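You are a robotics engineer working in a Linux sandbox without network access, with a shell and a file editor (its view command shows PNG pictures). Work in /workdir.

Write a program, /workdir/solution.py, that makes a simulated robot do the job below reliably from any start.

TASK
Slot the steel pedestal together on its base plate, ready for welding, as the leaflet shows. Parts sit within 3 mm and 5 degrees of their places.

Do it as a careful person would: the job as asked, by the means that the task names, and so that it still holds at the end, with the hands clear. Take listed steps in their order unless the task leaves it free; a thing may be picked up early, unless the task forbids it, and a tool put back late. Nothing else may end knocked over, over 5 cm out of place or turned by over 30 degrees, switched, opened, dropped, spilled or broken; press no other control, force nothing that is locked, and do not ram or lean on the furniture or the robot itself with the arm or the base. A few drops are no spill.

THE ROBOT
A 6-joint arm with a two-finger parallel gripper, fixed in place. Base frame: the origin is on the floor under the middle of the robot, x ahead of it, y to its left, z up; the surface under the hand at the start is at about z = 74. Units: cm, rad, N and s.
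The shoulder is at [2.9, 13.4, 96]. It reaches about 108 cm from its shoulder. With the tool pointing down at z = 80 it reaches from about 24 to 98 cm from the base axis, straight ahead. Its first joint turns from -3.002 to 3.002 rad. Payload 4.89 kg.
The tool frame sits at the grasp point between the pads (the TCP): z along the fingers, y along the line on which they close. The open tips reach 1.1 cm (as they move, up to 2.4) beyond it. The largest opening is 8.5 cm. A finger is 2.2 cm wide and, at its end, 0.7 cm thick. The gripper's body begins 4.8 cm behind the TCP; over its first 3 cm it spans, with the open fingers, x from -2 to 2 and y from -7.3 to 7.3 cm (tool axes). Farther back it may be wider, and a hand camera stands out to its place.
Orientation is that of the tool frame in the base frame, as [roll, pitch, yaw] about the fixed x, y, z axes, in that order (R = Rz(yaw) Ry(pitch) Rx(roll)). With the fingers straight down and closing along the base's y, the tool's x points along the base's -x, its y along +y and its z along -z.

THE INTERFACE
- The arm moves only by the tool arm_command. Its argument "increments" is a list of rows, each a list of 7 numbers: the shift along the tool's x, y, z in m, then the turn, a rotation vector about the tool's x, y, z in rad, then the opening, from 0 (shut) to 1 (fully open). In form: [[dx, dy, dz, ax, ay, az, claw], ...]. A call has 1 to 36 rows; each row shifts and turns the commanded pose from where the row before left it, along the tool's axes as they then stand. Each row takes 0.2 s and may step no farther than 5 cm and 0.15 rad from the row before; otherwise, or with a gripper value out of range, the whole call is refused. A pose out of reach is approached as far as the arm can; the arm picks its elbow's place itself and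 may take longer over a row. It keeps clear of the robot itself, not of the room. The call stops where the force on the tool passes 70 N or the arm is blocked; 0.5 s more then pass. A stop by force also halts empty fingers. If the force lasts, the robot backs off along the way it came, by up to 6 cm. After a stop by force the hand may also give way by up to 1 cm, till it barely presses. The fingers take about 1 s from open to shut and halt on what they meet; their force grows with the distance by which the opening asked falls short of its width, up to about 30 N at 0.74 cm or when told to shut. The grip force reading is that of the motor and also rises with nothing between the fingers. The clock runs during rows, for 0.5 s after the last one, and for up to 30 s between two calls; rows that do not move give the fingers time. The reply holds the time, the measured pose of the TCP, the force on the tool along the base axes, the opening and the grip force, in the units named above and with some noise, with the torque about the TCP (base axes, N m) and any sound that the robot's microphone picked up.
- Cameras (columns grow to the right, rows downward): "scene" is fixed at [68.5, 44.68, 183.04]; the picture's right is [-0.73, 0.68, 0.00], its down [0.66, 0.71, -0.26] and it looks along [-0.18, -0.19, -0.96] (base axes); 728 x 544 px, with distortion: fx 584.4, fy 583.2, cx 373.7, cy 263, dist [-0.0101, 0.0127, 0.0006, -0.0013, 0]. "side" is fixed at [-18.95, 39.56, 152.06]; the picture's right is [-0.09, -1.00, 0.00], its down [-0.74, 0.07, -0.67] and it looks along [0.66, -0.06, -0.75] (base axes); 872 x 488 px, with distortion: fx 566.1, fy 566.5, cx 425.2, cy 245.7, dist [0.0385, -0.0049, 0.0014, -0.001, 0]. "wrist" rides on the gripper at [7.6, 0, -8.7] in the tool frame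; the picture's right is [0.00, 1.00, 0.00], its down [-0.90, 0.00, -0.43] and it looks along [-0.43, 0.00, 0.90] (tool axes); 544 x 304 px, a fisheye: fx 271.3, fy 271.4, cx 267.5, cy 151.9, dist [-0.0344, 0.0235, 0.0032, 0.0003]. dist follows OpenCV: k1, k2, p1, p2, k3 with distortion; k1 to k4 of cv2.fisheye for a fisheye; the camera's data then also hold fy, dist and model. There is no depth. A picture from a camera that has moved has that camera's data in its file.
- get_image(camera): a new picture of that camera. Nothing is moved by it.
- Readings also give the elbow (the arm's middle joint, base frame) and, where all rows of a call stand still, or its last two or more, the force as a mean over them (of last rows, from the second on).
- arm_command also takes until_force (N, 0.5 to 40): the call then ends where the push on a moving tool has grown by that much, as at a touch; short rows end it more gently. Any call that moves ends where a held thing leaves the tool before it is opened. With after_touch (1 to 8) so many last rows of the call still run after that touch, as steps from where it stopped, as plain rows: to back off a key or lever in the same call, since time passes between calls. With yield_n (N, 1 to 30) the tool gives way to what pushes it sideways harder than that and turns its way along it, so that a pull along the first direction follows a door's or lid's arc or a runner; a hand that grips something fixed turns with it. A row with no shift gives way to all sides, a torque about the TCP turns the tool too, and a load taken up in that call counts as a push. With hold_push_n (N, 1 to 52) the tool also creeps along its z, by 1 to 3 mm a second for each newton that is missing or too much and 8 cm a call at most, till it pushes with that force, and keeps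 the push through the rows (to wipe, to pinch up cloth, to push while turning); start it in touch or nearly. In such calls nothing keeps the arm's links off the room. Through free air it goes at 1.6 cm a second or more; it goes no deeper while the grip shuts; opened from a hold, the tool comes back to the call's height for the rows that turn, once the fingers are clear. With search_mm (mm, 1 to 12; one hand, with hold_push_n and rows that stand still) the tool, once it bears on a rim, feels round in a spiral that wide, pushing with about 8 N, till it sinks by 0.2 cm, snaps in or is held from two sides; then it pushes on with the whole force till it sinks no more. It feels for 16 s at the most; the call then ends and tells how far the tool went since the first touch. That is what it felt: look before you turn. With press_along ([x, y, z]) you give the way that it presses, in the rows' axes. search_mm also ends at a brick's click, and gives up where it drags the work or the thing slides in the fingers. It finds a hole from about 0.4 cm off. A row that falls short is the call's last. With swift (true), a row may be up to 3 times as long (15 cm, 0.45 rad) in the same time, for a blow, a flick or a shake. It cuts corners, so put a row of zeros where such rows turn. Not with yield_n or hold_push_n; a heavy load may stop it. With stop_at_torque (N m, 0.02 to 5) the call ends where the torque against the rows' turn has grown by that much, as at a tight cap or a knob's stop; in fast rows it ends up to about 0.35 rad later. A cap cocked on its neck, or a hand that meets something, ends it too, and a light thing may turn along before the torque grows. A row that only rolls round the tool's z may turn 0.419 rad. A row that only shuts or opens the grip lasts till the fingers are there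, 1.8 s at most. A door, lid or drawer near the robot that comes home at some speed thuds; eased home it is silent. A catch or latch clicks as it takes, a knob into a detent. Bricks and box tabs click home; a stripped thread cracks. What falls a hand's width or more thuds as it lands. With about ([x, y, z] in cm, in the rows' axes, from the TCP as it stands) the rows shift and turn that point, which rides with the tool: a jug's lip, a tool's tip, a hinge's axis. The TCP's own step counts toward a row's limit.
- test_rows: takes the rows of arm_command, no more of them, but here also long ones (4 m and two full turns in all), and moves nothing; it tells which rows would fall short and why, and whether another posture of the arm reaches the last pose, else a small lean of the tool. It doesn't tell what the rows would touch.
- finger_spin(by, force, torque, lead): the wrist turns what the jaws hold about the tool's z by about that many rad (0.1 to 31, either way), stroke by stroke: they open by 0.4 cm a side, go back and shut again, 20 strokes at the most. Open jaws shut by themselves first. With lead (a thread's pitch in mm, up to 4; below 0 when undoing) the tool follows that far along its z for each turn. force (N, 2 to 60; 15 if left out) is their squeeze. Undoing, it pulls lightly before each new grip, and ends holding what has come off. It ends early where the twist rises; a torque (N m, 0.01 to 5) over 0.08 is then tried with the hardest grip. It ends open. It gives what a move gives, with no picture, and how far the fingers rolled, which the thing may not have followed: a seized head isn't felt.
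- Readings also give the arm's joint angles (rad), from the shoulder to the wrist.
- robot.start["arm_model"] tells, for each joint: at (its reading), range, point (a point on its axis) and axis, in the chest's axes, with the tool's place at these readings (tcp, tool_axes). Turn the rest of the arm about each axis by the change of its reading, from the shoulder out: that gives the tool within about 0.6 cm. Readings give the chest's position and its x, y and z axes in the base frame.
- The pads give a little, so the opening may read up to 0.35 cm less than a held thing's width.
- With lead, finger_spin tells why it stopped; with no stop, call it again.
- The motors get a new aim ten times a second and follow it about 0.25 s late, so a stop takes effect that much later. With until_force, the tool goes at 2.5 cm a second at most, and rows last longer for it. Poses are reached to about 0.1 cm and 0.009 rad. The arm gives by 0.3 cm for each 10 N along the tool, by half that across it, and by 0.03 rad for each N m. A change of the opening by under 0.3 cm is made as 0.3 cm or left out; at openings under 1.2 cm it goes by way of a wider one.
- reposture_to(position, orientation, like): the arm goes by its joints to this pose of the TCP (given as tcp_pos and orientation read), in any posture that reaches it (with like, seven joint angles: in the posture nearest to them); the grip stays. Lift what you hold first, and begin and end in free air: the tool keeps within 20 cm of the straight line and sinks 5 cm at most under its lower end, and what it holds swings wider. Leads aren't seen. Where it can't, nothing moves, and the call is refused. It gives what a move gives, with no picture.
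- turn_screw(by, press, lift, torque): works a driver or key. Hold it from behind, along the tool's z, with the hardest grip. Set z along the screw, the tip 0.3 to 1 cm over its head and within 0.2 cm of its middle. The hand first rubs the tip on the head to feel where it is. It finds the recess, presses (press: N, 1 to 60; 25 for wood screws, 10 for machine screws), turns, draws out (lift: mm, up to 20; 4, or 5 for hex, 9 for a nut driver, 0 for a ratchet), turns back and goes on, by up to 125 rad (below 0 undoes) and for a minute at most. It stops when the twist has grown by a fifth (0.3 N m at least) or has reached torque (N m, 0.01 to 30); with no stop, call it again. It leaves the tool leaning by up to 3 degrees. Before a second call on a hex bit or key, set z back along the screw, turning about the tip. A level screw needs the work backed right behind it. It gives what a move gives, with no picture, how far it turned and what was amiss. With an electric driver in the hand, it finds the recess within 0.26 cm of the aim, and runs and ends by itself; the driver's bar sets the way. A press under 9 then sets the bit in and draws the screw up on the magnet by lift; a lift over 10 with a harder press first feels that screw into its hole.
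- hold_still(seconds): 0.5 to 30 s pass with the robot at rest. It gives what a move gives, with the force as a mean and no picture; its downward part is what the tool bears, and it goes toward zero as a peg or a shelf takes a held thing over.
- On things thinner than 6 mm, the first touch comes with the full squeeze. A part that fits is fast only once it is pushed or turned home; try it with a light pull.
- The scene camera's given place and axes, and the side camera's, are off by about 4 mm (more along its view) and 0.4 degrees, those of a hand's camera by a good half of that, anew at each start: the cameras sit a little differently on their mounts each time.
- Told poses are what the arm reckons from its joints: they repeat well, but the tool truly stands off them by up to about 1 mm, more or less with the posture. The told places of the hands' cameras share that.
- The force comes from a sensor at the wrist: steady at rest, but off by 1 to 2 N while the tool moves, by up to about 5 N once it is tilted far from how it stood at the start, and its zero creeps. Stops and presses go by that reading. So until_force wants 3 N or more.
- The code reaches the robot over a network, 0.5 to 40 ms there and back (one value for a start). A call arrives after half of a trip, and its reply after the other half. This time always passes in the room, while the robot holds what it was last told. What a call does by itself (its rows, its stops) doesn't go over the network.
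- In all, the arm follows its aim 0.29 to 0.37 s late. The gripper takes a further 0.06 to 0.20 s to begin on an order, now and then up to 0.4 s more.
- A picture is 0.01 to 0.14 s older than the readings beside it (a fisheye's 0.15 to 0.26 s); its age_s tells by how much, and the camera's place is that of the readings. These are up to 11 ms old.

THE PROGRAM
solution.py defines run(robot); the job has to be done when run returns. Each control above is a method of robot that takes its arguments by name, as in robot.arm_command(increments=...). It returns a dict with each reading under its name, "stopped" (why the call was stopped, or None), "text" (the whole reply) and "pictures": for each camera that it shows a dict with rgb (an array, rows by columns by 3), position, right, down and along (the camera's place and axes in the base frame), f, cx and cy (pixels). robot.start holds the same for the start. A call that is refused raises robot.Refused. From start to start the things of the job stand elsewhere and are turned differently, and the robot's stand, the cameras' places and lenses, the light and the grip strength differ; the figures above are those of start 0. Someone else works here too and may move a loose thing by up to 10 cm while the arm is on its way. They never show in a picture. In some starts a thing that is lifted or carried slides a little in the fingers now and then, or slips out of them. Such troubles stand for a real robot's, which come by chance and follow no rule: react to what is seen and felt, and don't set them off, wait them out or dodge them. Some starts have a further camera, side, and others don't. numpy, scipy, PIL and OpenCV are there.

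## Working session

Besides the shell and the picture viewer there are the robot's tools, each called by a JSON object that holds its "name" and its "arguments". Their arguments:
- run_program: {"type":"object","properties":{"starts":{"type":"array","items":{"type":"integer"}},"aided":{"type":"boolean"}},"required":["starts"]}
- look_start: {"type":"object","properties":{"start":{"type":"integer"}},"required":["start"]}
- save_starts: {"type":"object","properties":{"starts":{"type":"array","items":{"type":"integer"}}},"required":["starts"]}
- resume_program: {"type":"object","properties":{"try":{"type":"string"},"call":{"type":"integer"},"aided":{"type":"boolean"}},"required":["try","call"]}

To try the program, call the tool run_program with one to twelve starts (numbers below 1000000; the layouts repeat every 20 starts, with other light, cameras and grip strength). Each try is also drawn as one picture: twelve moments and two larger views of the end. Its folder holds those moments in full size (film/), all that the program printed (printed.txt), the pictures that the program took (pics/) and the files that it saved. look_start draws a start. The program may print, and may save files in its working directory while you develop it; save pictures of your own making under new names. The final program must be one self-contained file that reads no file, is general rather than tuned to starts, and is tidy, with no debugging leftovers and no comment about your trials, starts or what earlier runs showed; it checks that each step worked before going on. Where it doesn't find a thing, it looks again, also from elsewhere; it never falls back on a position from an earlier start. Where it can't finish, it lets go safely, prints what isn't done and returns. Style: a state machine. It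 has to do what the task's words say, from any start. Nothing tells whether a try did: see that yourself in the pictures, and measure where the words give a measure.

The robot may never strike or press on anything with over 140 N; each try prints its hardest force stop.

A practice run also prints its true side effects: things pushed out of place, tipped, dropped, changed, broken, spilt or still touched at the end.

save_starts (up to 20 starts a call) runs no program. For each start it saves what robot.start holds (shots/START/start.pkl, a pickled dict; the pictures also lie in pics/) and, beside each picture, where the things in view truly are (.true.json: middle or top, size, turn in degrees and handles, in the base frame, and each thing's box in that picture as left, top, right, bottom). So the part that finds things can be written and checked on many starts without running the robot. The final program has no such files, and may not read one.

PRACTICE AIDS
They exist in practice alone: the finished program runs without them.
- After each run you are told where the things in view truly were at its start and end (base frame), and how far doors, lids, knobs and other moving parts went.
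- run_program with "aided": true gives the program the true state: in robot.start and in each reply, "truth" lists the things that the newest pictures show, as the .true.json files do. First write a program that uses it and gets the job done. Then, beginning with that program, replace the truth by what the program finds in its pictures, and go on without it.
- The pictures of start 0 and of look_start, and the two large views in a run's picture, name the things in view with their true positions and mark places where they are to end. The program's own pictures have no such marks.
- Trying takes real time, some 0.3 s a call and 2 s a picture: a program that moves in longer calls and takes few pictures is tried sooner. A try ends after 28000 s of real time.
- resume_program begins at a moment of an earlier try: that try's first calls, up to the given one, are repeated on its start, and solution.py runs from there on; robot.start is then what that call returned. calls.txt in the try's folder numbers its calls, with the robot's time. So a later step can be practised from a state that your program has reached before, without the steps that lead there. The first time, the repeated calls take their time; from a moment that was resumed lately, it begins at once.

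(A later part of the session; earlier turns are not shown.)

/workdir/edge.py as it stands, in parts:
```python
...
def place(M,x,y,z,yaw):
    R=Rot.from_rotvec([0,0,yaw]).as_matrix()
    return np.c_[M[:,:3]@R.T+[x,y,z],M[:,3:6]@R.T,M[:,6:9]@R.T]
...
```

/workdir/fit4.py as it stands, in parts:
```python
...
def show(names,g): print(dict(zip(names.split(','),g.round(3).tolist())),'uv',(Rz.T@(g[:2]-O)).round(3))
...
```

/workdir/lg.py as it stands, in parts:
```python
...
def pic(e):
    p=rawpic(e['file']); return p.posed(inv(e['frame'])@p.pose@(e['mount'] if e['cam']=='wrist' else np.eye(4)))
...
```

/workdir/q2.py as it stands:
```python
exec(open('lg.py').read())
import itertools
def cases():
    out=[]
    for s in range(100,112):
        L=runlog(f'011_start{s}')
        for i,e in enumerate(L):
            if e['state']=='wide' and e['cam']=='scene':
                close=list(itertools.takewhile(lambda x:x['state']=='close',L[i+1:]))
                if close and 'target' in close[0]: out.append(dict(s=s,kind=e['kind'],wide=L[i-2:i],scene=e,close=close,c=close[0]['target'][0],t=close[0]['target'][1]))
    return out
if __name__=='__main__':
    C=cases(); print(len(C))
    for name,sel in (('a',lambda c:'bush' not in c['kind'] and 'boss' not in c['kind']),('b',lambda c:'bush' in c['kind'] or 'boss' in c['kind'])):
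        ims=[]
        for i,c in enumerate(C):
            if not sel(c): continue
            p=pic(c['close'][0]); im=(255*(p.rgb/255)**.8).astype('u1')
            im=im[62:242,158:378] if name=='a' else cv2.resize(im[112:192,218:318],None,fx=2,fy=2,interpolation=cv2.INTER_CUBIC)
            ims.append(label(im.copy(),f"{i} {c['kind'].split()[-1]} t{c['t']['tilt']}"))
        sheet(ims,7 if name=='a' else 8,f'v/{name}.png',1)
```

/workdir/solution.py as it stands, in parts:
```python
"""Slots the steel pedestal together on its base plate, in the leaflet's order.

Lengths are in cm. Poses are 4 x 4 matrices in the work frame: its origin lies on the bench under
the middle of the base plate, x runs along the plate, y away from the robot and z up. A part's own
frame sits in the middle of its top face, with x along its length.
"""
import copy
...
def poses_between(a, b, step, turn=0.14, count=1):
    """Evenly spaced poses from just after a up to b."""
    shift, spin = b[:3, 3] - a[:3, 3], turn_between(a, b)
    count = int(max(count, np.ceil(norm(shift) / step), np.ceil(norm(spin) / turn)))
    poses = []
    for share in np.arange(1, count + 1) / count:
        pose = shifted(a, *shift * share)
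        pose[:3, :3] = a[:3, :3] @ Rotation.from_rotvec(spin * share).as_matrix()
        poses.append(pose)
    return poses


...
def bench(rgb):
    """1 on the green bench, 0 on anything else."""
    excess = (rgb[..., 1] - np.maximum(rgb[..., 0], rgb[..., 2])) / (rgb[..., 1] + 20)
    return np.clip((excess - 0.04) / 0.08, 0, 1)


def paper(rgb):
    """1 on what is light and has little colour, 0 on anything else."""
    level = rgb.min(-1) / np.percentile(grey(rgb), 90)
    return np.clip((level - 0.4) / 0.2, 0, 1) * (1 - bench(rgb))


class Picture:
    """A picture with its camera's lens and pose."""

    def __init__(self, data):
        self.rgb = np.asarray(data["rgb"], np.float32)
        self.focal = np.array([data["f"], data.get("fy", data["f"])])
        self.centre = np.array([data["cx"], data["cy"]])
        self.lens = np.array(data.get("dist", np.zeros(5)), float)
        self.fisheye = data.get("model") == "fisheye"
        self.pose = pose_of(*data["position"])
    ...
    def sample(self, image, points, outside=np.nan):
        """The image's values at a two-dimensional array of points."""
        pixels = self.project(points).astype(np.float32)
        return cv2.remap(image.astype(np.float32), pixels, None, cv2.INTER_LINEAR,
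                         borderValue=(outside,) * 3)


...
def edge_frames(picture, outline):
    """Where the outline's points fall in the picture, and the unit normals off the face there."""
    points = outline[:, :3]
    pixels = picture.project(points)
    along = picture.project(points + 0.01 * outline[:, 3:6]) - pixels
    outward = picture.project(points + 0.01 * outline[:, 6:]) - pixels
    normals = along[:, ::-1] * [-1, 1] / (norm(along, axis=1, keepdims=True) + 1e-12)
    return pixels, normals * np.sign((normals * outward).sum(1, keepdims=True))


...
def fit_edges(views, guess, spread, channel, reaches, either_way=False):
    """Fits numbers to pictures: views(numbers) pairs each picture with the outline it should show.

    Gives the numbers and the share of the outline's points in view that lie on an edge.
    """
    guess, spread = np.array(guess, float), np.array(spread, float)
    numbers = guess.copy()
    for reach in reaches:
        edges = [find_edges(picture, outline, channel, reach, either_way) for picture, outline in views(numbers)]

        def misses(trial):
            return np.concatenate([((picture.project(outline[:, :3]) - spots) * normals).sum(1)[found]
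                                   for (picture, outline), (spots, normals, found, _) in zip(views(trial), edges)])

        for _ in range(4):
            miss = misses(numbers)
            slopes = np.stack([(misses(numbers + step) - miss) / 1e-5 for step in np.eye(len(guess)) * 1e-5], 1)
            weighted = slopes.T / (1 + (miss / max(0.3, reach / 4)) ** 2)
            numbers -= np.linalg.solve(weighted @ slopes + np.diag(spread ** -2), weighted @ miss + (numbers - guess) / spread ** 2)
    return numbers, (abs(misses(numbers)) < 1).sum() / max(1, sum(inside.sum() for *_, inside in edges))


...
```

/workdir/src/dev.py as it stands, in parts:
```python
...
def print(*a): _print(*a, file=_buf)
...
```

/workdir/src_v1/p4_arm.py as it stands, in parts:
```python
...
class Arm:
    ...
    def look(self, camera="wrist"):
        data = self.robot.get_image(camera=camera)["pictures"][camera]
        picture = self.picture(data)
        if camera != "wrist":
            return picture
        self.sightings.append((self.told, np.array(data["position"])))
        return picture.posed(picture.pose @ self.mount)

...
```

View /workdir/v/a.png

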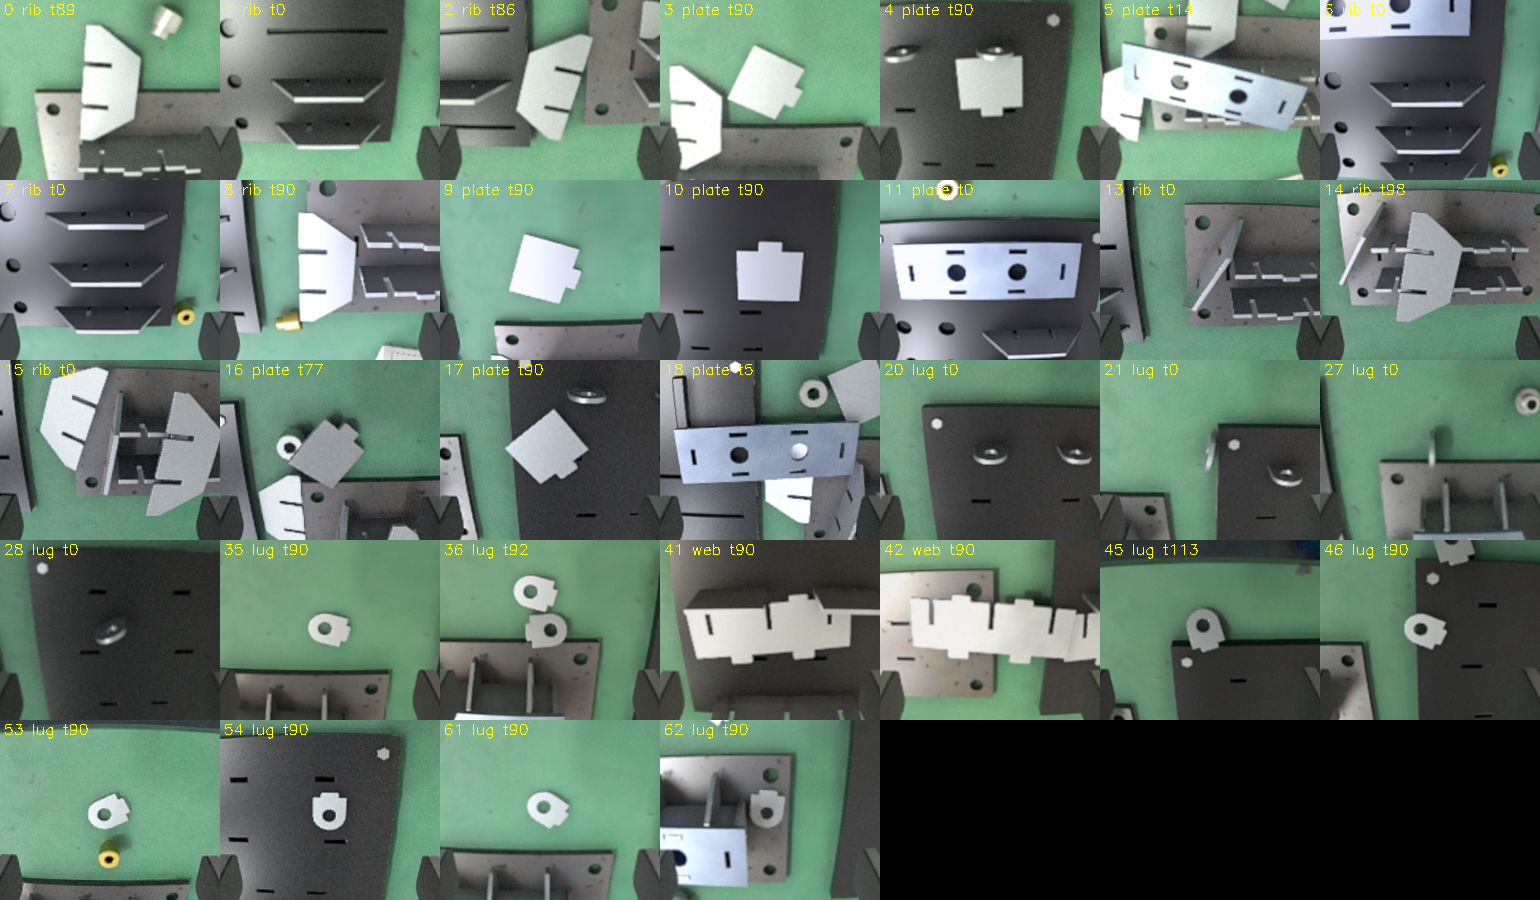

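View /workdir/v/b.png

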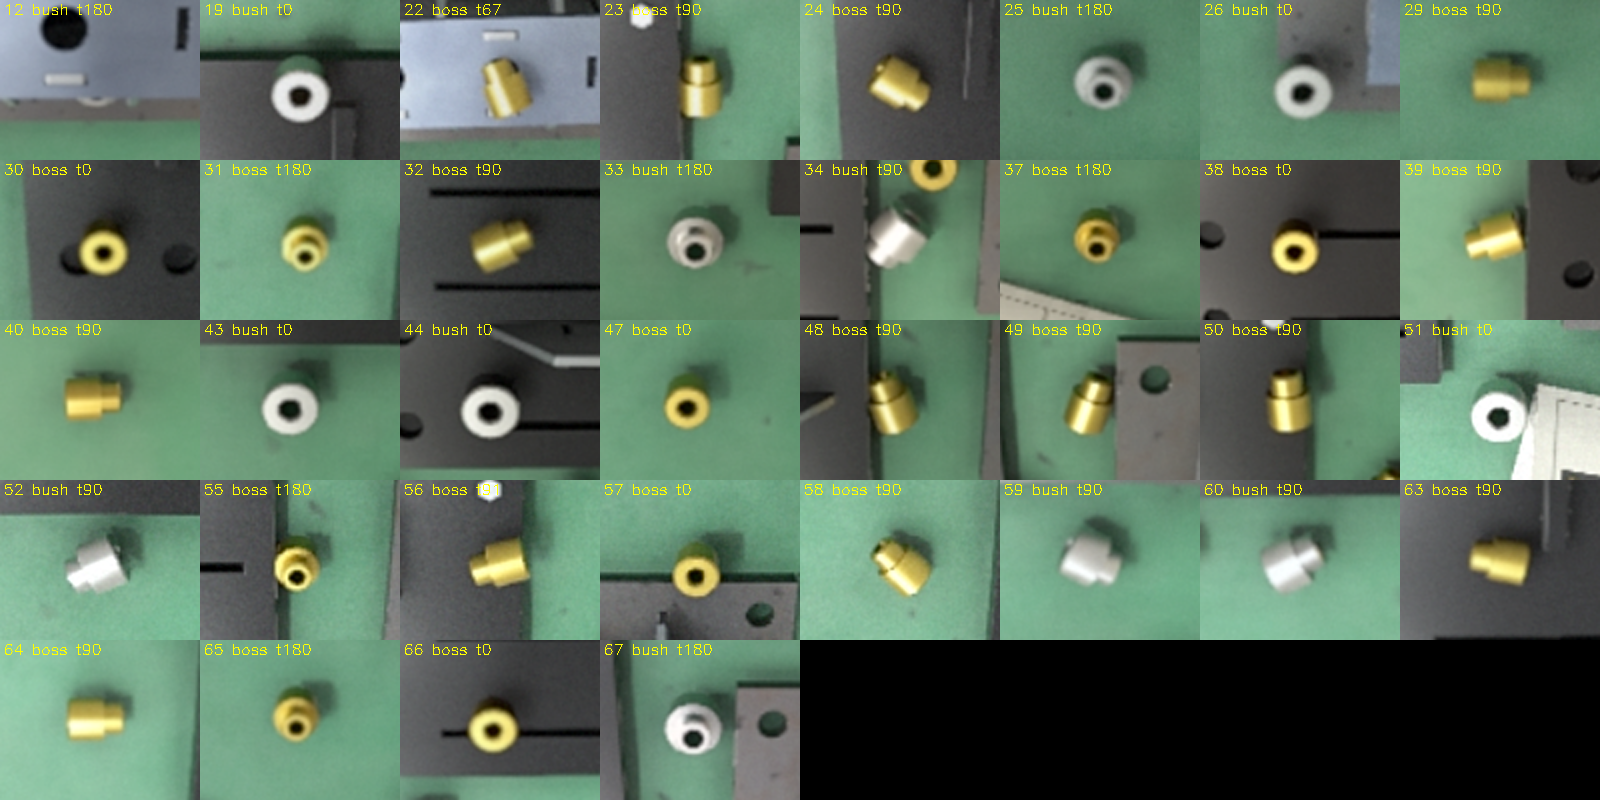

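```bash
cd /workdir && rm -rf src_v1b && cp -r src src_v1b && mv src/drop_data.py src_v1b/ && cat > src/p1_base.py <<'EOF'
"""Slots the steel pedestal together on its base plate, in the leaflet's order.

Lengths are in cm. Poses are 4 x 4 matrices in the work frame: its origin lies on the bench under
the middle of the base plate, x runs along the plate, y away from the robot and z up. A part's own
frame sits in the middle of its top face, with x along its length.
"""
import copy
from collections import Counter
from dataclasses import dataclass
from itertools import product
from typing import Callable

import cv2
import numpy as np
from numpy.linalg import inv, norm
from scipy.ndimage import map_coordinates, maximum_filter
from scipy.spatial.transform import Rotation

QUARTER = np.pi / 2


# ---------------------------------------------------------------- poses

def pose_of(x=0.0, y=0.0, z=0.0, yaw=0.0, pitch=0.0, roll=0.0):
    pose = np.eye(4)
    pose[:3, :3] = Rotation.from_euler("xyz", [roll, pitch, yaw]).as_matrix()
    pose[:3, 3] = x, y, z
    return pose


def hand_at(x, y, z, heading, lean=0.0):
    """Fingers down, the camera's side toward heading, the tips leaning that way by lean."""
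    return pose_of(x, y, z, heading, np.pi - lean)


def shifted(pose, x=0.0, y=0.0, z=0.0):
    moved = np.array(pose)
    moved[..., :3, 3] += x, y, z
    return moved


def at_height(pose, z):
    return shifted(pose, z=z - pose[2, 3])


def carried(pose, points):
    return np.asarray(points, float) @ pose[:3, :3].T + pose[:3, 3]


def turn_between(a, b):
    return Rotation.from_matrix(a[:3, :3].T @ b[:3, :3]).as_rotvec()


def poses_between(a, b, step, turn=0.14):
    """Evenly spaced poses from just after a up to b."""
    shift, spin = b[:3, 3] - a[:3, 3], turn_between(a, b)
    count = int(np.ceil(max(1, norm(shift) / step, norm(spin) / turn)))
    poses = []
    for share in np.arange(1, count + 1) / count:
        pose = shifted(a, *shift * share)
        pose[:3, :3] = a[:3, :3] @ Rotation.from_rotvec(spin * share).as_matrix()
        poses.append(pose)
    return poses


def grid(xs, ys, z):
    x, y = np.meshgrid(xs, ys)
    return np.stack([x, y, np.full(x.shape, z)], -1)


# ---------------------------------------------------------------- pictures

def silver(rgb):
    """High on bright steel, low on the bench, the racks and brass."""
    return rgb.min(-1)


def brass(rgb):
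    """High on yellow metal."""
    return np.maximum(rgb[..., 0] - rgb[..., 2] - 10, 0)


def dull_steel(rgb):
    """High on the base plate, low on the green bench and in dark openings."""
    return rgb[..., 0] - 0.4 * rgb[..., 1]


def bench(rgb):
    """1 on the green bench, 0 on anything else."""
    excess = (rgb[..., 1] - np.maximum(rgb[..., 0], rgb[..., 2])) / (rgb[..., 1] + 20)
    return np.clip((excess - 0.04) / 0.08, 0, 1)


def not_bench(rgb):
    return 100 * (1 - bench(rgb))


def paper(rgb):
    """1 on what is light and has little colour, 0 on anything else."""
    level = rgb.min(-1) / np.percentile(rgb.mean(-1), 90)
    return np.clip((level - 0.4) / 0.2, 0, 1) * (1 - bench(rgb))


class Picture:
    """A picture with its camera's lens and pose."""

    def __init__(self, data):
        self.rgb = np.asarray(data["rgb"], np.float32)
        self.focal = np.array([data["f"], data.get("fy", data["f"])])
        self.centre = np.array([data["cx"], data["cy"]])
        self.lens = np.array(data.get("dist", np.zeros(5)), float)
        self.fisheye = data.get("model") == "fisheye"
        self.pose = pose_of(*data["position"])
        axes = np.array([data["right"], data["down"], data["along"]]).T
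        self.pose[:3, :3] = Rotation.from_matrix(axes).as_matrix()

    @property
    def eye(self):
        return self.pose[:3, 3]

    def posed(self, pose):
        other = copy.copy(self)
        other.pose = pose
        return other

    def project(self, points):
        q = (np.asarray(points, float) - self.eye) @ self.pose[:3, :3]
        k = self.lens
        if self.fisheye:
            side = norm(q[..., :2], axis=-1) + 1e-9
            angle = np.minimum(np.arctan2(side, q[..., 2]), 1.5)
            bent = angle * np.polyval([*k[::-1], 1], angle ** 2)
            flat = q[..., :2] * (bent / side)[..., None]
        else:
            x, y = (np.clip(q[..., i] / np.maximum(q[..., 2], 1e-3), -1.3, 1.3) for i in (0, 1))
            r = x * x + y * y
            gain = 1 + r * (k[0] + r * (k[1] + r * k[4]))
            flat = np.stack([x * gain + 2 * k[2] * x * y + k[3] * (r + 2 * x * x),
                             y * gain + 2 * k[3] * x * y + k[2] * (r + 2 * y * y)], -1)
        return flat * self.focal + self.centre

    def sample(self, image, points, outside=np.nan):
        """The image's values at a two-dimensional array of points."""
        pixels = self.project(points).astype(np.float32)
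        return cv2.remap(image.astype(np.float32), pixels, None, cv2.INTER_LINEAR, borderValue=outside)

    def covered(self, boxes):
        """An image that is 1 where these boxes (pose, half sizes) show."""
        image = np.zeros(self.rgb.shape[:2], np.uint8)
        lattice = np.array(list(product(np.linspace(-1, 1, 5), repeat=3)))
        for pose, half in boxes:
            pixels = self.project(carried(pose, lattice * (half + 0.1)))
            cv2.fillConvexPoly(image, cv2.convexHull(np.rint(pixels).astype(np.int32)), 1)
        return image


# ---------------------------------------------------------------- outlines
# An outline is an array of rows: a point on an edge, the normal of the face that ends there and
# the normal of the face beyond.

def side_normals(corners):
    sides = np.roll(corners, -1, 0) - corners
    return sides[:, ::-1] * [1, -1] / norm(sides, axis=1, keepdims=True)


def polygon(corners, spacing=0.45):
    """A level face whose corners run anticlockwise, or a hole in one if they run clockwise."""
    corners, rows = np.array(corners, float), []
    for a, b, normal in zip(corners, np.roll(corners, -1, 0), side_normals(corners)):
        count = int(np.ceil(norm(b - a) / spacing))
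        rows += [(*(a + (b - a) * (i + 0.5) / count), 0, 0, 0, 1, *normal, 0) for i in range(count)]
    return np.array(rows)


def rectangle(x, y, length, width):
    return [(x + a * length / 2, y + b * width / 2) for a, b in ((-1, -1), (1, -1), (1, 1), (-1, 1))]


def slot(x, y, length, width):
    return polygon(rectangle(x, y, length, width)[::-1], 0.35)


def circle(x, y, radius, hole=False):
    angles = np.linspace(0, 2 * np.pi, 4 * int(2 + 4 * radius), endpoint=False)
    c, s, o, side = np.cos(angles), np.sin(angles), 0 * angles, -1 if hole else 1
    return np.c_[x + radius * c, y + radius * s, o, o, o, o + 1, side * c, side * s, o]


def placed(pose, outline):
    turn = pose[:3, :3].T
    return np.c_[carried(pose, outline[:, :3]), outline[:, 3:6] @ turn, outline[:, 6:] @ turn]


def underside(outline, depth):
    return outline * [1, 1, 1, 1, 1, -1, 1, 1, 1] - np.eye(9)[2] * depth


def both_ways(*outlines):
    edges = np.vstack(outlines)
    return np.vstack([edges, edges[:, [0, 1, 2, 6, 7, 8, 3, 4, 5]]])


def slab(corners, thickness, holes=()):
    """All the edges of a level plate."""
    face, normals = np.vstack([polygon(corners), *holes]), side_normals(np.array(corners, float))
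    uprights = [(*corner, -thickness / 2, *before, 0, *after, 0)
                for corner, before, after in zip(corners, np.roll(normals, 1, 0), normals)]
    return both_ways(face, underside(face, thickness), uprights)


def edge_frames(picture, outline):
    """Where the outline's points fall in the picture, and the unit normals off the face there."""
    points = outline[:, :3]
    pixels = picture.project(points)
    along = picture.project(points + 0.01 * np.cross(outline[:, 3:6], outline[:, 6:])) - pixels
    outward = picture.project(points + 0.01 * outline[:, 6:]) - pixels
    normals = along[:, ::-1] * [-1, 1] / (norm(along, axis=1, keepdims=True) + 1e-12)
    return pixels, normals * np.sign((normals * outward).sum(1, keepdims=True))


def find_edges(picture, outline, image, reach):
    """Looks up to reach pixels across each point of the outline for a step down off the face."""
    pixels, normals = edge_frames(picture, outline)
    offsets = np.arange(-reach - 1, reach + 1.01, 0.25)
    spots = pixels[:, None] + normals[:, None] * offsets[None, :, None]
    smooth = cv2.GaussianBlur(image, (0, 0), max(0.5, reach / 5))
    profile = map_coordinates(smooth, [spots[..., 1], spots[..., 0]], order=3, mode="nearest")
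    steps, offsets = profile[:, :-4] - profile[:, 4:], offsets[2:-2]
    peaks = steps * (steps == maximum_filter(steps, (1, 3))) * np.exp(-0.5 * (offsets / reach) ** 2)
    rows, best = np.arange(len(steps)), peaks[:, 1:-1].argmax(1) + 1
    before, peak, after = (steps[rows, best + i] for i in (-1, 0, 1))
    offset = offsets[best] + 0.125 * np.clip((before - after) / (before - 2 * peak + after - 1e-9), -2, 2)
    inside = ((pixels > 3) & (pixels < np.array(image.shape[::-1]) - 4)).all(1)
    found = inside & (peaks[rows, best] > 0) & (peak > 4 / max(1, reach / 4))
    return pixels + normals * offset[:, None], normals, found, inside


def fit_edges(views, guess, spread, channel, reaches):
    """Fits numbers to pictures: views(numbers) pairs each picture with the outline it should show.

    Gives the numbers and the share of the outline's points in view that lie on an edge.
    """
    guess, spread = np.array(guess, float), np.maximum(spread, 1e-5)
    numbers, images = guess.copy(), [channel(picture.rgb) for picture, _ in views(guess)]

    def misses(trial):
        return np.concatenate([((picture.project(outline[:, :3]) - spots) * normals).sum(1)[found]
                               for (picture, outline), (spots, normals, found, _) in zip(views(trial), edges)])

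    for reach in reaches:
        edges = [find_edges(*view, image, reach) for view, image in zip(views(numbers), images)]
        for _ in range(4):
            miss = misses(numbers)
            slopes = np.stack([(misses(numbers + step) - miss) / 1e-5 for step in np.eye(len(guess)) * 1e-5], 1)
            weighted = slopes.T / (1 + (miss / max(0.3, reach / 4)) ** 2)
            numbers -= np.linalg.solve(weighted @ slopes + np.diag(spread ** -2),
                                       weighted @ miss + (numbers - guess) / spread ** 2)
    return numbers, (abs(misses(numbers)) < 1).sum() / max(1, sum(inside.sum() for *_, inside in edges))


def match_outline(picture, channel, outline, place, radius, turn, boxes=()):
    """Slides and turns an outline over what a picture shows round a place, leaving out the boxes.

    Gives the best fits as pairs of a score (1 at most) and the pose that takes the outline there.
    """
    cell, height = 0.15, outline[:, 2].mean()
    sight = np.array([*place[:2], height]) - picture.eye
    shear = np.outer(height - outline[:, 2], sight[:2] / sight[2])
    extent = norm(outline[:, :2], axis=1).max()
    half = int((extent + abs(shear).max()) / cell) + 2
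    span = np.arange(-int(radius / cell) - half, int(radius / cell) + half + 1) * cell
    ground = grid(place[0] + span, place[1] + span, height)
    flat = cv2.GaussianBlur(picture.sample(np.log(channel(picture.rgb) + 30), ground), (0, 0), 0.9)
    slopes = np.nan_to_num(np.gradient(flat)[::-1]) * (1 - picture.sample(picture.covered(boxes), ground, 1))
    slopes /= norm(slopes, axis=0) + 0.04
    yaws = np.linspace(0, turn, int(turn * extent / 0.3) + 1, endpoint=False)
    scores = []
    for yaw in yaws:
        turned = placed(pose_of(yaw=yaw), outline)
        columns, rows = np.rint((turned[:, :2] + shear) / cell).astype(int).T + half
        kernels = np.zeros((2 * half + 1, 2 * half + 1, 2), np.float32)
        np.add.at(kernels, (rows, columns), -turned[:, 6:8] / norm(turned[:, 6:8], axis=1).sum())
        scores.append(sum(cv2.matchTemplate(slopes[i], kernels[..., i], cv2.TM_CCORR) for i in (0, 1)))
    best, which = np.max(scores, 0), np.argmax(scores, 0)
    peaks = np.argwhere((best > 0.15) & (best == maximum_filter(best, 9)))
    fits = [(best[i, j], pose_of(*ground[i + half, j + half, :2], yaw=yaws[which[i, j]])) for i, j in peaks]
    return sorted(fits, key=lambda fit: -fit[0])[:8]
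EOF
cat > src/p2_find.py <<'EOF'


# ---------------------------------------------------------------- the bench

BENCH_HEIGHT = 74.0
BASE_TOP, RACK_TOP = 1.0, 1.4
BASE = (0.0, 0.0, 24.0, 14.0)
RACKS = ((-28.0, -3.0, 21.0, 25.0), (29.5, -3.0, 24.0, 25.0))
RING_HOLES = list(product((34.0, 39.0), (-3.5, 2.0, 7.0)))
CORNERS = ((-10.3, 5.2), (10.3, 5.2), (-10.3, -5.2), (10.3, -5.2))
BASE_RIM = polygon(rectangle(*BASE), 1.0)
BASE_BORDER = np.vstack([BASE_RIM] + [circle(x, y, 0.72, hole=True) for x, y in CORNERS])
BASE_OUTLINE = np.vstack([BASE_BORDER] + [slot(x, y, 2.03, 0.44) for x in (-3, 3) for y in (-2, 2)]
                         + [slot(x, 0, 0.44, 2.03) for x in (-7.77, 7.77)])
LEAFLET_WIDTH, LEAFLET_HEIGHT, LEAFLET_LEAN, LEAFLET_FOOT = 42.0, 30.5, np.radians(30), 17.0


def block(x, y, length, width, top):
    """A box (pose, half sizes) that reaches from under the bench's top up to that height."""
    return pose_of(x, y, top - 5), np.array([length / 2, width / 2, 5])


BENCH_BOX, BASE_BOX = block(0, 0, 400, 400, 0), block(*BASE, BASE_TOP)
RACK_BOXES = [block(*rack, RACK_TOP) for rack in RACKS] + [block(x, -11, 1.0, 4.5, 2.4) for x in (23.5, 35.5)]


def leaflet_boxes(leaflet):
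    sheet = leaflet @ pose_of(roll=-LEAFLET_LEAN) @ pose_of(z=LEAFLET_HEIGHT / 2)
    return [(sheet, np.array([LEAFLET_WIDTH, 0.6, LEAFLET_HEIGHT]) / 2),
            (leaflet @ pose_of(0, LEAFLET_FOOT / 2), np.array([LEAFLET_WIDTH, LEAFLET_FOOT, 1.0]) / 2),
            (leaflet @ pose_of(0, 12.5, 7), np.array([LEAFLET_WIDTH, 9, 14]) / 2)]


def find_fixture(pictures):
    """The pose of the base plate and its two racks as gaps in the bench's green, and a score."""
    cell = 0.5
    xs, ys = np.arange(-70, 160, cell), np.arange(-140, 140, cell)
    ground = grid(xs, ys, BASE_TOP)
    green = np.max([picture.sample(bench(picture.rgb), ground, 0) for picture in pictures], 0)
    span = np.arange(-48, 48.1, cell)
    points = grid(span, span, 0)
    best = (-1, None)
    for yaw in np.radians(np.arange(0, 360, 1.5)):
        local = carried(pose_of(yaw=-yaw), points)
        outside = np.min([np.maximum(abs(local[..., 0] - x) - length / 2, abs(local[..., 1] - y) - width / 2)
                          for x, y, length, width in (BASE, *RACKS)], 0)
        margin, face = (outside > 0) & (outside < 2.5), (outside < 0) & (outside > -4)
        scores = cv2.filter2D(green, -1, margin / margin.sum() - face / face.sum(), borderType=cv2.BORDER_CONSTANT)
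        row, column = np.unravel_index(scores.argmax(), scores.shape)
        if scores[row, column] > best[0]:
            best = (scores[row, column], pose_of(xs[column], ys[row], 0, yaw))
    return best[1], best[0]


def leaflet_border(inset):
    """Points round the leaflet's sheet, that far inside its edge, from the middle of its foot."""
    half = LEAFLET_WIDTH / 2 - inset
    flat = ([(x, y) for x in np.linspace(-19, 19, 12) for y in (inset, LEAFLET_HEIGHT - inset)]
            + [(x, y) for x in (-half, half) for y in np.linspace(2, LEAFLET_HEIGHT - 2, 10)])
    return np.array([(x, y * np.sin(LEAFLET_LEAN), y * np.cos(LEAFLET_LEAN)) for x, y in flat])


def find_leaflet(pictures):
    """The pose of the standing leaflet, from its light outline in the pictures, and a score."""
    images = [cv2.GaussianBlur(paper(picture.rgb) - 0.5 * bench(picture.rgb), (0, 0), 1.5) for picture in pictures]

    def search(xs, ys, yaws, inset):
        feet = grid(xs, ys, 0).reshape(-1, 1, 3)
        best = (-np.inf,)
        for yaw in yaws:
            inner, outer = (feet + carried(pose_of(yaw=yaw), leaflet_border(s * inset)) for s in (1, -1))
            scores = sum(np.nan_to_num(picture.sample(image, inner) - picture.sample(image, outer)).mean(1)
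                         for picture, image in zip(pictures, images))
            best = max(best, (scores.max() / len(pictures), *feet[scores.argmax(), 0, :2], yaw))
        return best

    score, x, y, yaw = search(np.arange(-50, 51, 2.0), np.arange(0, 41, 2.0), np.radians(np.arange(-60, 61, 4)), 2.0)
    near = np.arange(-3, 3.1, 0.4)
    score, x, y, yaw = search(x + near, y + near, yaw + np.radians(np.arange(-5, 5.1, 1)), 0.8)
    return pose_of(x, y, 0, yaw), score
EOF
cat > src/p3_parts.py <<'EOF'


# ---------------------------------------------------------------- the parts

@dataclass(eq=False)
class Kind:
    name: str
    edges: np.ndarray
    rests: dict            # the ways in which it can lie on a flat surface: their tilts about its x
    seats: list
    stores: list
    depth: float           # how far it sinks into its opening
    channel: Callable = silver

    def __post_init__(self):
        self.low, self.high = self.edges[:, :3].min(0), self.edges[:, :3].max(0)
        self.centre = (self.low + self.high) / 2

    def resting(self, rest):
        """Its pose when it lies that way on the bench, over the origin."""
        pose = pose_of(roll=self.rests[rest]) @ pose_of(*-self.centre)
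        return shifted(pose, z=-carried(pose, self.edges[:, :3])[:, 2].min())

    def outline(self, pose):
        """The edges of the faces that look upward in that pose, and so are lighter than the rest."""
        face, beyond = self.edges[:, 3:6] @ pose[2, :3], self.edges[:, 6:] @ pose[2, :3]
        return self.edges[(face > 0.45) & (face - beyond > 0.35)]


def plate(name, right_half, seats, stores, depth, holes=()):
    """An upright plate, from the corners of its right half going up."""
    corners = right_half + [(-x, z) for x, z in right_half[::-1]]
    edges = placed(pose_of(y=-0.2, roll=QUARTER), slab(corners, 0.4, holes))
    return Kind(name, edges, {"upright": 0, "flat": QUARTER}, seats, stores, depth)


def ring(name, head, spigot, bore, seats, channel):
    """A bored head on a spigot. Lying on its side, it is posed with its y upward."""
    flanks = [(side * (head if z > -1.6 else spigot), 0, z, 0, 1, 0, side, 0, 0)
              for side in (-1, 1) for z in np.arange(-0.1, -2.5, -0.2)]
    top, end = circle(0, 0, head), circle(0, 0, spigot)
    hole = circle(0, 0, bore, hole=True)
    edges = np.vstack([both_ways(top, underside(top, 1.6), underside(end, 2.5)), hole, underside(hole, 2.5), flanks])
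    return Kind(name, edges, {"upright": 0, "on its side": QUARTER, "upside down": np.pi}, seats, [], 0.9, channel)


WEB = plate("long web",
            [(2, -5), (2, -5.9), (4, -5.9), (4, -5), (7.5, -5), (7.5, 0), (5.72, 0), (5.72, -2.5), (5.28, -2.5),
             (5.28, 0), (3.55, 0), (3.55, 0.5), (1.95, 0.5), (1.95, 0), (0.22, 0), (0.22, -2.5)],
            [pose_of(0, y, 6.0) for y in (2, -2)], [pose_of(-28, y, 6.4) for y in (2, 7)], 0.9)
RIB = plate("cross rib", [(1.78, -5), (1.78, -2.5), (2.22, -2.5), (2.22, -5), (5.5, -5), (5.5, -3.75), (2.9, 0)],
            [pose_of(x, 0, 6.0, QUARTER) for x in (0, -5.5, 5.5)], [pose_of(24.5, y, 5.4) for y in (-3, 2, 7)], 2.5)
END_PLATE = plate("end plate", [(1, -5.9), (1, -5), (2.9, -5), (2.9, 0)],
                  [pose_of(x, 0, 6.0, QUARTER) for x in (7.77, -7.77)], [pose_of(x, -5, 6.4) for x in (-23, -33)], 0.9)
TOP_PLATE = Kind("top plate",
                 slab(rectangle(0, 0, 17, 5.6), 0.5,
                      [slot(x, y, 1.63, 0.43) for x in (-2.75, 2.75) for y in (-2, 2)]
                      + [slot(x, 0, 0.43, 1.64) for x in (-7, 7)] + [circle(x, 0, 0.87, hole=True) for x in (-2.75, 2.75)]),
                 {"upright": 0}, [pose_of(0, 0, 6.5)], [pose_of(29.5, -11, 2.9)], 0.5)
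BUSH = ring("wide bush", 1.25, 0.83, 0.48, [pose_of(x, 0, 8.1) for x in (-2.75, 2.75)], silver)
LUG = plate("lifting lug",
            [(0.8, -3.8), (0.8, -3.3), (1.5, -3.3)]
            + [(1.5 * np.cos(a), 1.5 * np.sin(a) - 1.5) for a in np.radians(np.arange(0, 90, 12))],
            [pose_of(x, 0, 9.8, QUARTER) for x in (7, -7)], [pose_of(x, -11.5, 4.7) for x in (-24, -32)], 0.5,
            [circle(0, -1.5, 0.62, hole=True)])
BOSS = ring("corner boss", 1.0, 0.66, 0.39, [pose_of(x, y, 2.6) for x, y in CORNERS], brass)
ORDER, RINGS = (WEB, RIB, END_PLATE, TOP_PLATE, BUSH, LUG, BOSS), (BUSH, BOSS)


@dataclass(eq=False)
class Part:
    kind: Kind
    pose: np.ndarray

    @property
    def middle(self):
        return carried(self.pose, self.kind.centre)

    @property
    def box(self):
        return self.pose @ pose_of(*self.kind.centre), (self.kind.high - self.kind.low) / 2

    @property
    def rest(self):
        tilt = np.arccos(np.clip(self.pose[2, 2], -1, 1))
        return min(self.kind.rests, key=lambda rest: abs(self.kind.rests[rest] - tilt))

    def moved(self, x=0.0, y=0.0, z=0.0, yaw=0.0, pitch=0.0, roll=0.0):
        """The part shifted, and turned about its middle."""
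        middle = self.middle
        return Part(self.kind, pose_of(*middle + (x, y, z), yaw, pitch, roll) @ shifted(self.pose, *-middle))


def measure(pictures, part, spread, reaches=(5, 3, 2, 1.5)):
    """The part as fitted to the pictures from where it is expected, and the share of it that was seen."""
    outline = part.kind.outline(part.pose)

    def views(numbers):
        expected = placed(part.moved(*numbers).pose, outline)
        return [(picture, expected) for picture in pictures]

    numbers, share = fit_edges(views, np.zeros(6), spread, part.kind.channel, reaches)
    return part.moved(*numbers), share


def sightings(picture, kind, place, radius, boxes):
    """What looks like such a part round a place in a picture: pairs of a score and a part."""
    found = []
    for rest in kind.rests:
        pose = shifted(kind.resting(rest), z=place[2])
        turn = 2 * np.pi if kind.rests[rest] == QUARTER else 0 if kind in RINGS else np.pi
        fits = match_outline(picture, kind.channel, placed(pose, kind.outline(pose)), place, radius, turn, boxes)
        found += [(score, Part(kind, shift @ pose)) for score, shift in fits]
    return sorted(found, key=lambda sighting: -sighting[0])
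EOF
mv src/p4_arm.py src/p5_job.py /tmp/
cat > r1.py <<'EOF'
exec(open('q2.py').read().split("if __name__")[0]); C=cases()
import time
KIND={k.name:k for k in ORDER}
def known(c,e):
    # parts in stores / seats according to the truth
    B=leaflet_boxes(e['leaflet']); T={}
    for f in c['wide']+[c['scene']]+c['close']:
        for t in f['truth']:
            q=carried(inv(f['frame']),t['centre'])
            for k in ORDER:
                if k.name in t['name'] and norm(q-c['c'])>0.3:
                    for P in k.seats+k.stores:
                        p=Part(k,P)
                        if norm(p.middle-q)<0.8: T[id(P)]=p.box
    return B+list(T.values())
def others(c):
    out=[]
    for f in c['wide']+[c['scene']]+c['close']:
        for t in f['truth']:
            q=carried(inv(f['frame']),t['centre'])
            if c['kind'] in t['name'] and norm(q-c['c'])>0.3: out.append(q)
    return out
if __name__=='__main__':
  for i,c in enumerate(C):
    k=KIND[c['kind']]; S=[]; t0=time.time()
    for e in c['wide']:
        p=pic(e); S+=sightings(p,k,np.array([p.eye[0],-6,0.7]),19,known(c,e))
    S.sort(key=lambda s:-s[0]); O=others(c)
    good=[(round(float(s),2),q.rest[:5]) for s,q in S if norm((q.middle-c['c'])[:2])<1.5]
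    bad=[(round(float(s),2),q.rest[:5],q.middle[:2].round().tolist()) for s,q in S if min([norm((q.middle-o)[:2]) for o in O+[c['c']]])>3.5]
    print(i,c['s'],c['kind'],c['t']['tilt'],c['c'].round(0),'| good',good[:2],'| bad',bad[:2],round(time.time()-t0,1))
EOF
python3 r1.py
```

```text
0 100 cross rib 89 [ 5. -8.  1.] | good [(0.75, 'flat')] | bad [(0.4, 'uprig', [16.0, -9.0]), (0.39, 'uprig', [16.0, -5.0])] 2.2
1 100 cross rib 0 [24.  2.  3.] | good [(0.55, 'uprig'), (0.53, 'uprig')] | bad [(0.45, 'uprig', [21.0, 2.0]), (0.44, 'uprig', [19.0, 1.0])] 2.0
2 100 cross rib 86 [16.  3.  2.] | good [(0.8, 'flat'), (0.77, 'flat')] | bad [(0.46, 'flat', [15.0, -1.0]), (0.4, 'flat', [17.0, 7.0])] 1.9
3 100 end plate 90 [ -2. -11.   0.] | good [(0.79, 'flat'), (0.79, 'flat')] | bad [(0.46, 'flat', [16.0, 4.0]), (0.46, 'uprig', [11.0, 1.0])] 1.3
4 100 end plate 90 [-32.  -8.   2.] | good [(0.83, 'flat'), (0.81, 'flat')] | bad [(0.4, 'uprig', [-39.0, -4.0]), (0.39, 'uprig', [-12.0, -5.0])] 1.3
5 100 top plate 14 [ 5. -1.  6.] | good [] | bad [(0.25, 'uprig', [39.0, -7.0]), (0.23, 'uprig', [11.0, -0.0])] 1.1
6 101 cross rib 0 [25. -3.  3.] | good [(0.65, 'uprig'), (0.47, 'uprig')] | bad [(0.51, 'uprig', [29.0, -4.0]), (0.46, 'uprig', [28.0, -3.0])] 1.9
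7 101 cross rib 0 [25.  2.  3.] | good [(0.6, 'uprig'), (0.49, 'uprig')] | bad [(0.46, 'uprig', [20.0, 1.0]), (0.44, 'uprig', [21.0, 2.0])] 1.7
8 101 cross rib 90 [10.  2.  1.] | good [(0.79, 'flat'), (0.73, 'flat')] | bad [(0.4, 'flat', [10.0, -1.0]), (0.39, 'flat', [10.0, -1.0])] 1.7
9 101 end plate 90 [  7. -13.   0.] | good [(0.83, 'flat')] | bad [(0.45, 'flat', [11.0, 4.0]), (0.45, 'flat', [10.0, 4.0])] 1.1
10 101 end plate 90 [-33.  -3.   2.] | good [(0.85, 'flat'), (0.82, 'flat')] | bad [(0.4, 'uprig', [-12.0, -5.0]), (0.39, 'uprig', [-33.0, 11.0])] 1.1
11 101 top plate 0 [ 29. -11.   3.] | good [(0.68, 'uprig'), (0.66, 'uprig')] | bad [(0.35, 'uprig', [35.0, -11.0]), (0.34, 'uprig', [23.0, -11.0])] 1.0
12 102 wide bush 180 [-4.  4.  2.] | good [] | bad [(0.41, 'on it', [-11.0, 2.0]), (0.41, 'on it', [-3.0, -6.0])] 0.4
13 103 cross rib 0 [ 9. -1.  3.] | good [(0.49, 'uprig')] | bad [(0.44, 'uprig', [16.0, -9.0]), (0.43, 'uprig', [16.0, -7.0])] 1.8
14 103 cross rib 98 [ 2. -0.  7.] | good [] | bad [(0.35, 'uprig', [12.0, 3.0]), (0.34, 'uprig', [12.0, 2.0])] 1.7
15 103 cross rib 0 [8. 1. 3.] | good [(0.52, 'uprig')] | bad [(0.41, 'uprig', [16.0, -9.0]), (0.4, 'uprig', [16.0, -8.0])] 1.8
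16 103 end plate 77 [  9. -11.   2.] | good [(0.69, 'flat')] | bad [(0.77, 'uprig', [8.0, 0.0]), (0.45, 'uprig', [20.0, -4.0])] 1.2
17 103 end plate 90 [-21.  -6.   2.] | good [(0.86, 'flat'), (0.77, 'flat')] | bad [(0.45, 'uprig', [-3.0, -8.0]), (0.44, 'uprig', [-50.0, 10.0])] 1.1
18 103 top plate 5 [16. -6.  2.] | good [(0.61, 'uprig'), (0.48, 'uprig')] | bad [(0.32, 'uprig', [21.0, -6.0]), (0.31, 'uprig', [22.0, -6.0])] 0.9
19 104 wide bush 0 [ 26. -15.   3.] | good [(0.88, 'uprig'), (0.8, 'uprig')] | bad [(0.62, 'upsid', [48.0, -14.0]), (0.48, 'uprig', [48.0, -13.0])] 0.3
20 104 lifting lug 0 [-24. -12.   3.] | good [(0.51, 'uprig'), (0.45, 'uprig')] | bad [(0.66, 'uprig', [-13.0, -2.0]), (0.48, 'uprig', [-13.0, -6.0])] 0.4
21 104 lifting lug 0 [-17. -13.   2.] | good [(0.72, 'uprig'), (0.58, 'uprig')] | bad [(0.52, 'flat', [8.0, -11.0]), (0.48, 'uprig', [-11.0, -4.0])] 0.4
22 104 corner boss 67 [-3. -0.  7.] | good [] | bad [] 0.3
23 104 corner boss 90 [ 16. -10.   1.] | good [(0.72, 'on it'), (0.65, 'uprig')] | bad [(0.19, 'uprig', [8.0, -11.0])] 0.3
24 104 corner boss 90 [38. -9.  2.] | good [(0.69, 'on it'), (0.65, 'uprig')] | bad [(0.29, 'uprig', [8.0, -11.0]), (0.25, 'upsid', [8.0, -11.0])] 0.3
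25 105 wide bush 180 [ -2. -14.   1.] | good [(0.81, 'uprig'), (0.65, 'upsid')] | bad [(0.41, 'upsid', [31.0, -17.0]), (0.4, 'on it', [10.0, -4.0])] 0.4
26 105 wide bush 0 [11.  5.  2.] | good [(0.86, 'uprig'), (0.81, 'uprig')] | bad [(0.68, 'upsid', [44.0, -8.0]), (0.62, 'uprig', [44.0, -8.0])] 0.4
27 105 lifting lug 0 [ 7. -9.  2.] | good [(0.68, 'uprig')] | bad [(0.6, 'flat', [11.0, 6.0]), (0.54, 'flat', [-10.0, -5.0])] 0.4
28 105 lifting lug 0 [-25.  -8.   3.] | good [(0.44, 'uprig'), (0.36, 'uprig')] | bad [(0.5, 'flat', [-1.0, -14.0]), (0.46, 'uprig', [-12.0, -3.0])] 0.4
29 105 corner boss 90 [11. 12.  1.] | good [(0.68, 'on it'), (0.67, 'on it')] | bad [] 0.3
30 105 corner boss 0 [38. -5.  3.] | good [(0.85, 'uprig'), (0.67, 'on it')] | bad [] 0.3
31 105 corner boss 180 [ 46. -15.   1.] | good [(0.83, 'uprig'), (0.62, 'on it')] | bad [] 0.4
32 105 corner boss 90 [27.  4.  2.] | good [(0.69, 'on it'), (0.65, 'on it')] | bad [] 0.3
33 106 wide bush 180 [-14.  11.   1.] | good [] | bad [(0.58, 'upsid', [53.0, -2.0]), (0.48, 'uprig', [53.0, -3.0])] 0.4
34 106 wide bush 90 [16.  3.  1.] | good [(0.67, 'on it'), (0.61, 'on it')] | bad [(0.67, 'upsid', [15.0, -1.0]), (0.58, 'on it', [15.0, -1.0])] 0.4
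35 106 lifting lug 90 [ -6. -12.   0.] | good [(0.82, 'flat'), (0.78, 'flat')] | bad [(0.58, 'uprig', [-12.0, -2.0]), (0.55, 'uprig', [-14.0, 10.0])] 0.4
36 106 lifting lug 92 [-7. -8.  1.] | good [(0.77, 'flat')] | bad [(0.61, 'uprig', [-14.0, 10.0]), (0.51, 'flat', [10.0, -5.0])] 0.4
37 106 corner boss 180 [-5. 13.  1.] | good [(0.63, 'on it'), (0.5, 'upsid')] | bad [(0.49, 'uprig', [16.0, 2.0]), (0.43, 'on it', [16.0, 3.0])] 0.3
38 106 corner boss 0 [30.  2.  3.] | good [(0.76, 'uprig'), (0.72, 'uprig')] | bad [(0.45, 'uprig', [16.0, 2.0]), (0.43, 'on it', [16.0, 2.0])] 0.3
39 106 corner boss 90 [43.  0.  1.] | good [(0.72, 'on it'), (0.65, 'uprig')] | bad [(0.5, 'uprig', [16.0, 2.0]), (0.42, 'on it', [16.0, 3.0])] 0.3
40 106 corner boss 90 [28. 16.  1.] | good [] | bad [(0.48, 'uprig', [17.0, 2.0]), (0.47, 'on it', [16.0, 2.0])] 0.4
41 107 long web 90 [-26.  -1.   2.] | good [(0.61, 'flat'), (0.59, 'flat')] | bad [(0.36, 'flat', [-21.0, -0.0]), (0.3, 'uprig', [-15.0, -0.0])] 2.5
42 107 long web 90 [-12.  -2.   2.] | good [(0.64, 'flat'), (0.58, 'flat')] | bad [(0.43, 'flat', [-18.0, -1.0]), (0.42, 'flat', [-17.0, -1.0])] 2.7
43 108 wide bush 0 [25. 12.  1.] | good [(0.82, 'uprig'), (0.51, 'on it')] | bad [(0.63, 'upsid', [45.0, -10.0]), (0.49, 'uprig', [44.0, -10.0])] 0.4
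44 108 wide bush 0 [30.  5.  3.] | good [(0.88, 'uprig'), (0.88, 'uprig')] | bad [(0.48, 'on it', [28.0, 10.0]), (0.4, 'on it', [61.0, 13.0])] 0.4
45 108 lifting lug 113 [-21. -17.   1.] | good [(0.63, 'flat'), (0.38, 'uprig')] | bad [(0.64, 'uprig', [-13.0, -2.0]), (0.57, 'flat', [-11.0, -6.0])] 0.4
46 108 lifting lug 90 [-18.  -9.   2.] | good [(0.85, 'flat'), (0.78, 'flat')] | bad [(0.53, 'uprig', [-12.0, -3.0]), (0.53, 'uprig', [-12.0, -2.0])] 0.4
47 108 corner boss 0 [19. 19.  1.] | good [] | bad [(0.28, 'uprig', [30.0, 5.0]), (0.22, 'uprig', [10.0, -1.0])] 0.3
48 108 corner boss 90 [16.  2.  1.] | good [(0.69, 'on it'), (0.48, 'upsid')] | bad [(0.26, 'uprig', [30.0, 5.0]), (0.19, 'on it', [30.0, 6.0])] 0.4
49 108 corner boss 90 [13. -4.  1.] | good [(0.68, 'on it'), (0.62, 'on it')] | bad [(0.2, 'uprig', [11.0, -1.0]), (0.18, 'on it', [8.0, -6.0])] 0.3
50 108 corner boss 90 [ 18. -10.   2.] | good [(0.72, 'on it'), (0.69, 'on it')] | bad [(0.25, 'uprig', [30.0, 5.0]), (0.25, 'uprig', [10.0, -1.0])] 0.3
51 109 wide bush 0 [15. 11.  1.] | good [(0.83, 'uprig'), (0.55, 'on it')] | bad [(0.65, 'upsid', [15.0, -2.0]), (0.6, 'upsid', [47.0, -3.0])] 0.4
52 109 wide bush 90 [24. 12.  1.] | good [(0.68, 'on it'), (0.61, 'on it')] | bad [(0.54, 'upsid', [47.0, -3.0]), (0.51, 'uprig', [47.0, -3.0])] 0.4
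53 109 lifting lug 90 [ -3. -15.   0.] | good [(0.84, 'flat'), (0.81, 'flat')] | bad [(0.63, 'uprig', [23.0, -11.0]), (0.63, 'uprig', [23.0, -12.0])] 0.4
54 109 lifting lug 90 [-32.  -8.   2.] | good [(0.87, 'flat'), (0.85, 'flat')] | bad [(0.73, 'uprig', [-39.0, -2.0]), (0.71, 'uprig', [-39.0, -0.0])] 0.4
55 109 corner boss 180 [16.  2.  1.] | good [(0.68, 'on it'), (0.66, 'on it')] | bad [] 0.3
56 109 corner boss 91 [ 19. -11.   2.] | good [(0.71, 'on it'), (0.68, 'on it')] | bad [] 0.3
57 109 corner boss 0 [-7. -8.  1.] | good [(0.89, 'uprig'), (0.67, 'upsid')] | bad [] 0.4
58 109 corner boss 90 [46.  2.  1.] | good [(0.73, 'on it'), (0.5, 'uprig')] | bad [] 0.3
59 110 wide bush 90 [ 0. 11.  1.] | good [(0.63, 'on it'), (0.52, 'uprig')] | bad [(0.4, 'uprig', [9.0, -6.0]), (0.4, 'on it', [3.0, -6.0])] 0.4
60 110 wide bush 90 [31. 13.  1.] | good [(0.61, 'on it'), (0.44, 'upsid')] | bad [(0.61, 'upsid', [45.0, -10.0]), (0.56, 'uprig', [45.0, -10.0])] 0.4
61 110 lifting lug 90 [ -6. -11.   0.] | good [(0.81, 'flat'), (0.78, 'flat')] | bad [(0.58, 'uprig', [-13.0, -2.0]), (0.55, 'flat', [-10.0, -5.0])] 0.4
62 110 lifting lug 90 [-10.  -2.   1.] | good [(0.77, 'flat'), (0.47, 'uprig')] | bad [(0.4, 'flat', [-10.0, 5.0]), (0.39, 'uprig', [-12.0, -6.0])] 0.5
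63 110 corner boss 90 [27. -8.  2.] | good [(0.7, 'on it'), (0.67, 'on it')] | bad [] 0.4
64 110 corner boss 90 [46. -8.  1.] | good [(0.73, 'on it'), (0.47, 'upsid')] | bad [] 0.4
65 110 corner boss 180 [-11. -19.   1.] | good [] | bad [] 0.3
66 110 corner boss 0 [28.  6.  3.] | good [(0.83, 'uprig'), (0.7, 'on it')] | bad [] 0.3
67 111 wide bush 180 [14. -5.  1.] | good [(0.78, 'uprig'), (0.75, 'upsid')] | bad [(0.5, 'upsid', [15.0, 4.0]), (0.48, 'uprig', [16.0, 4.0])] 0.4
```

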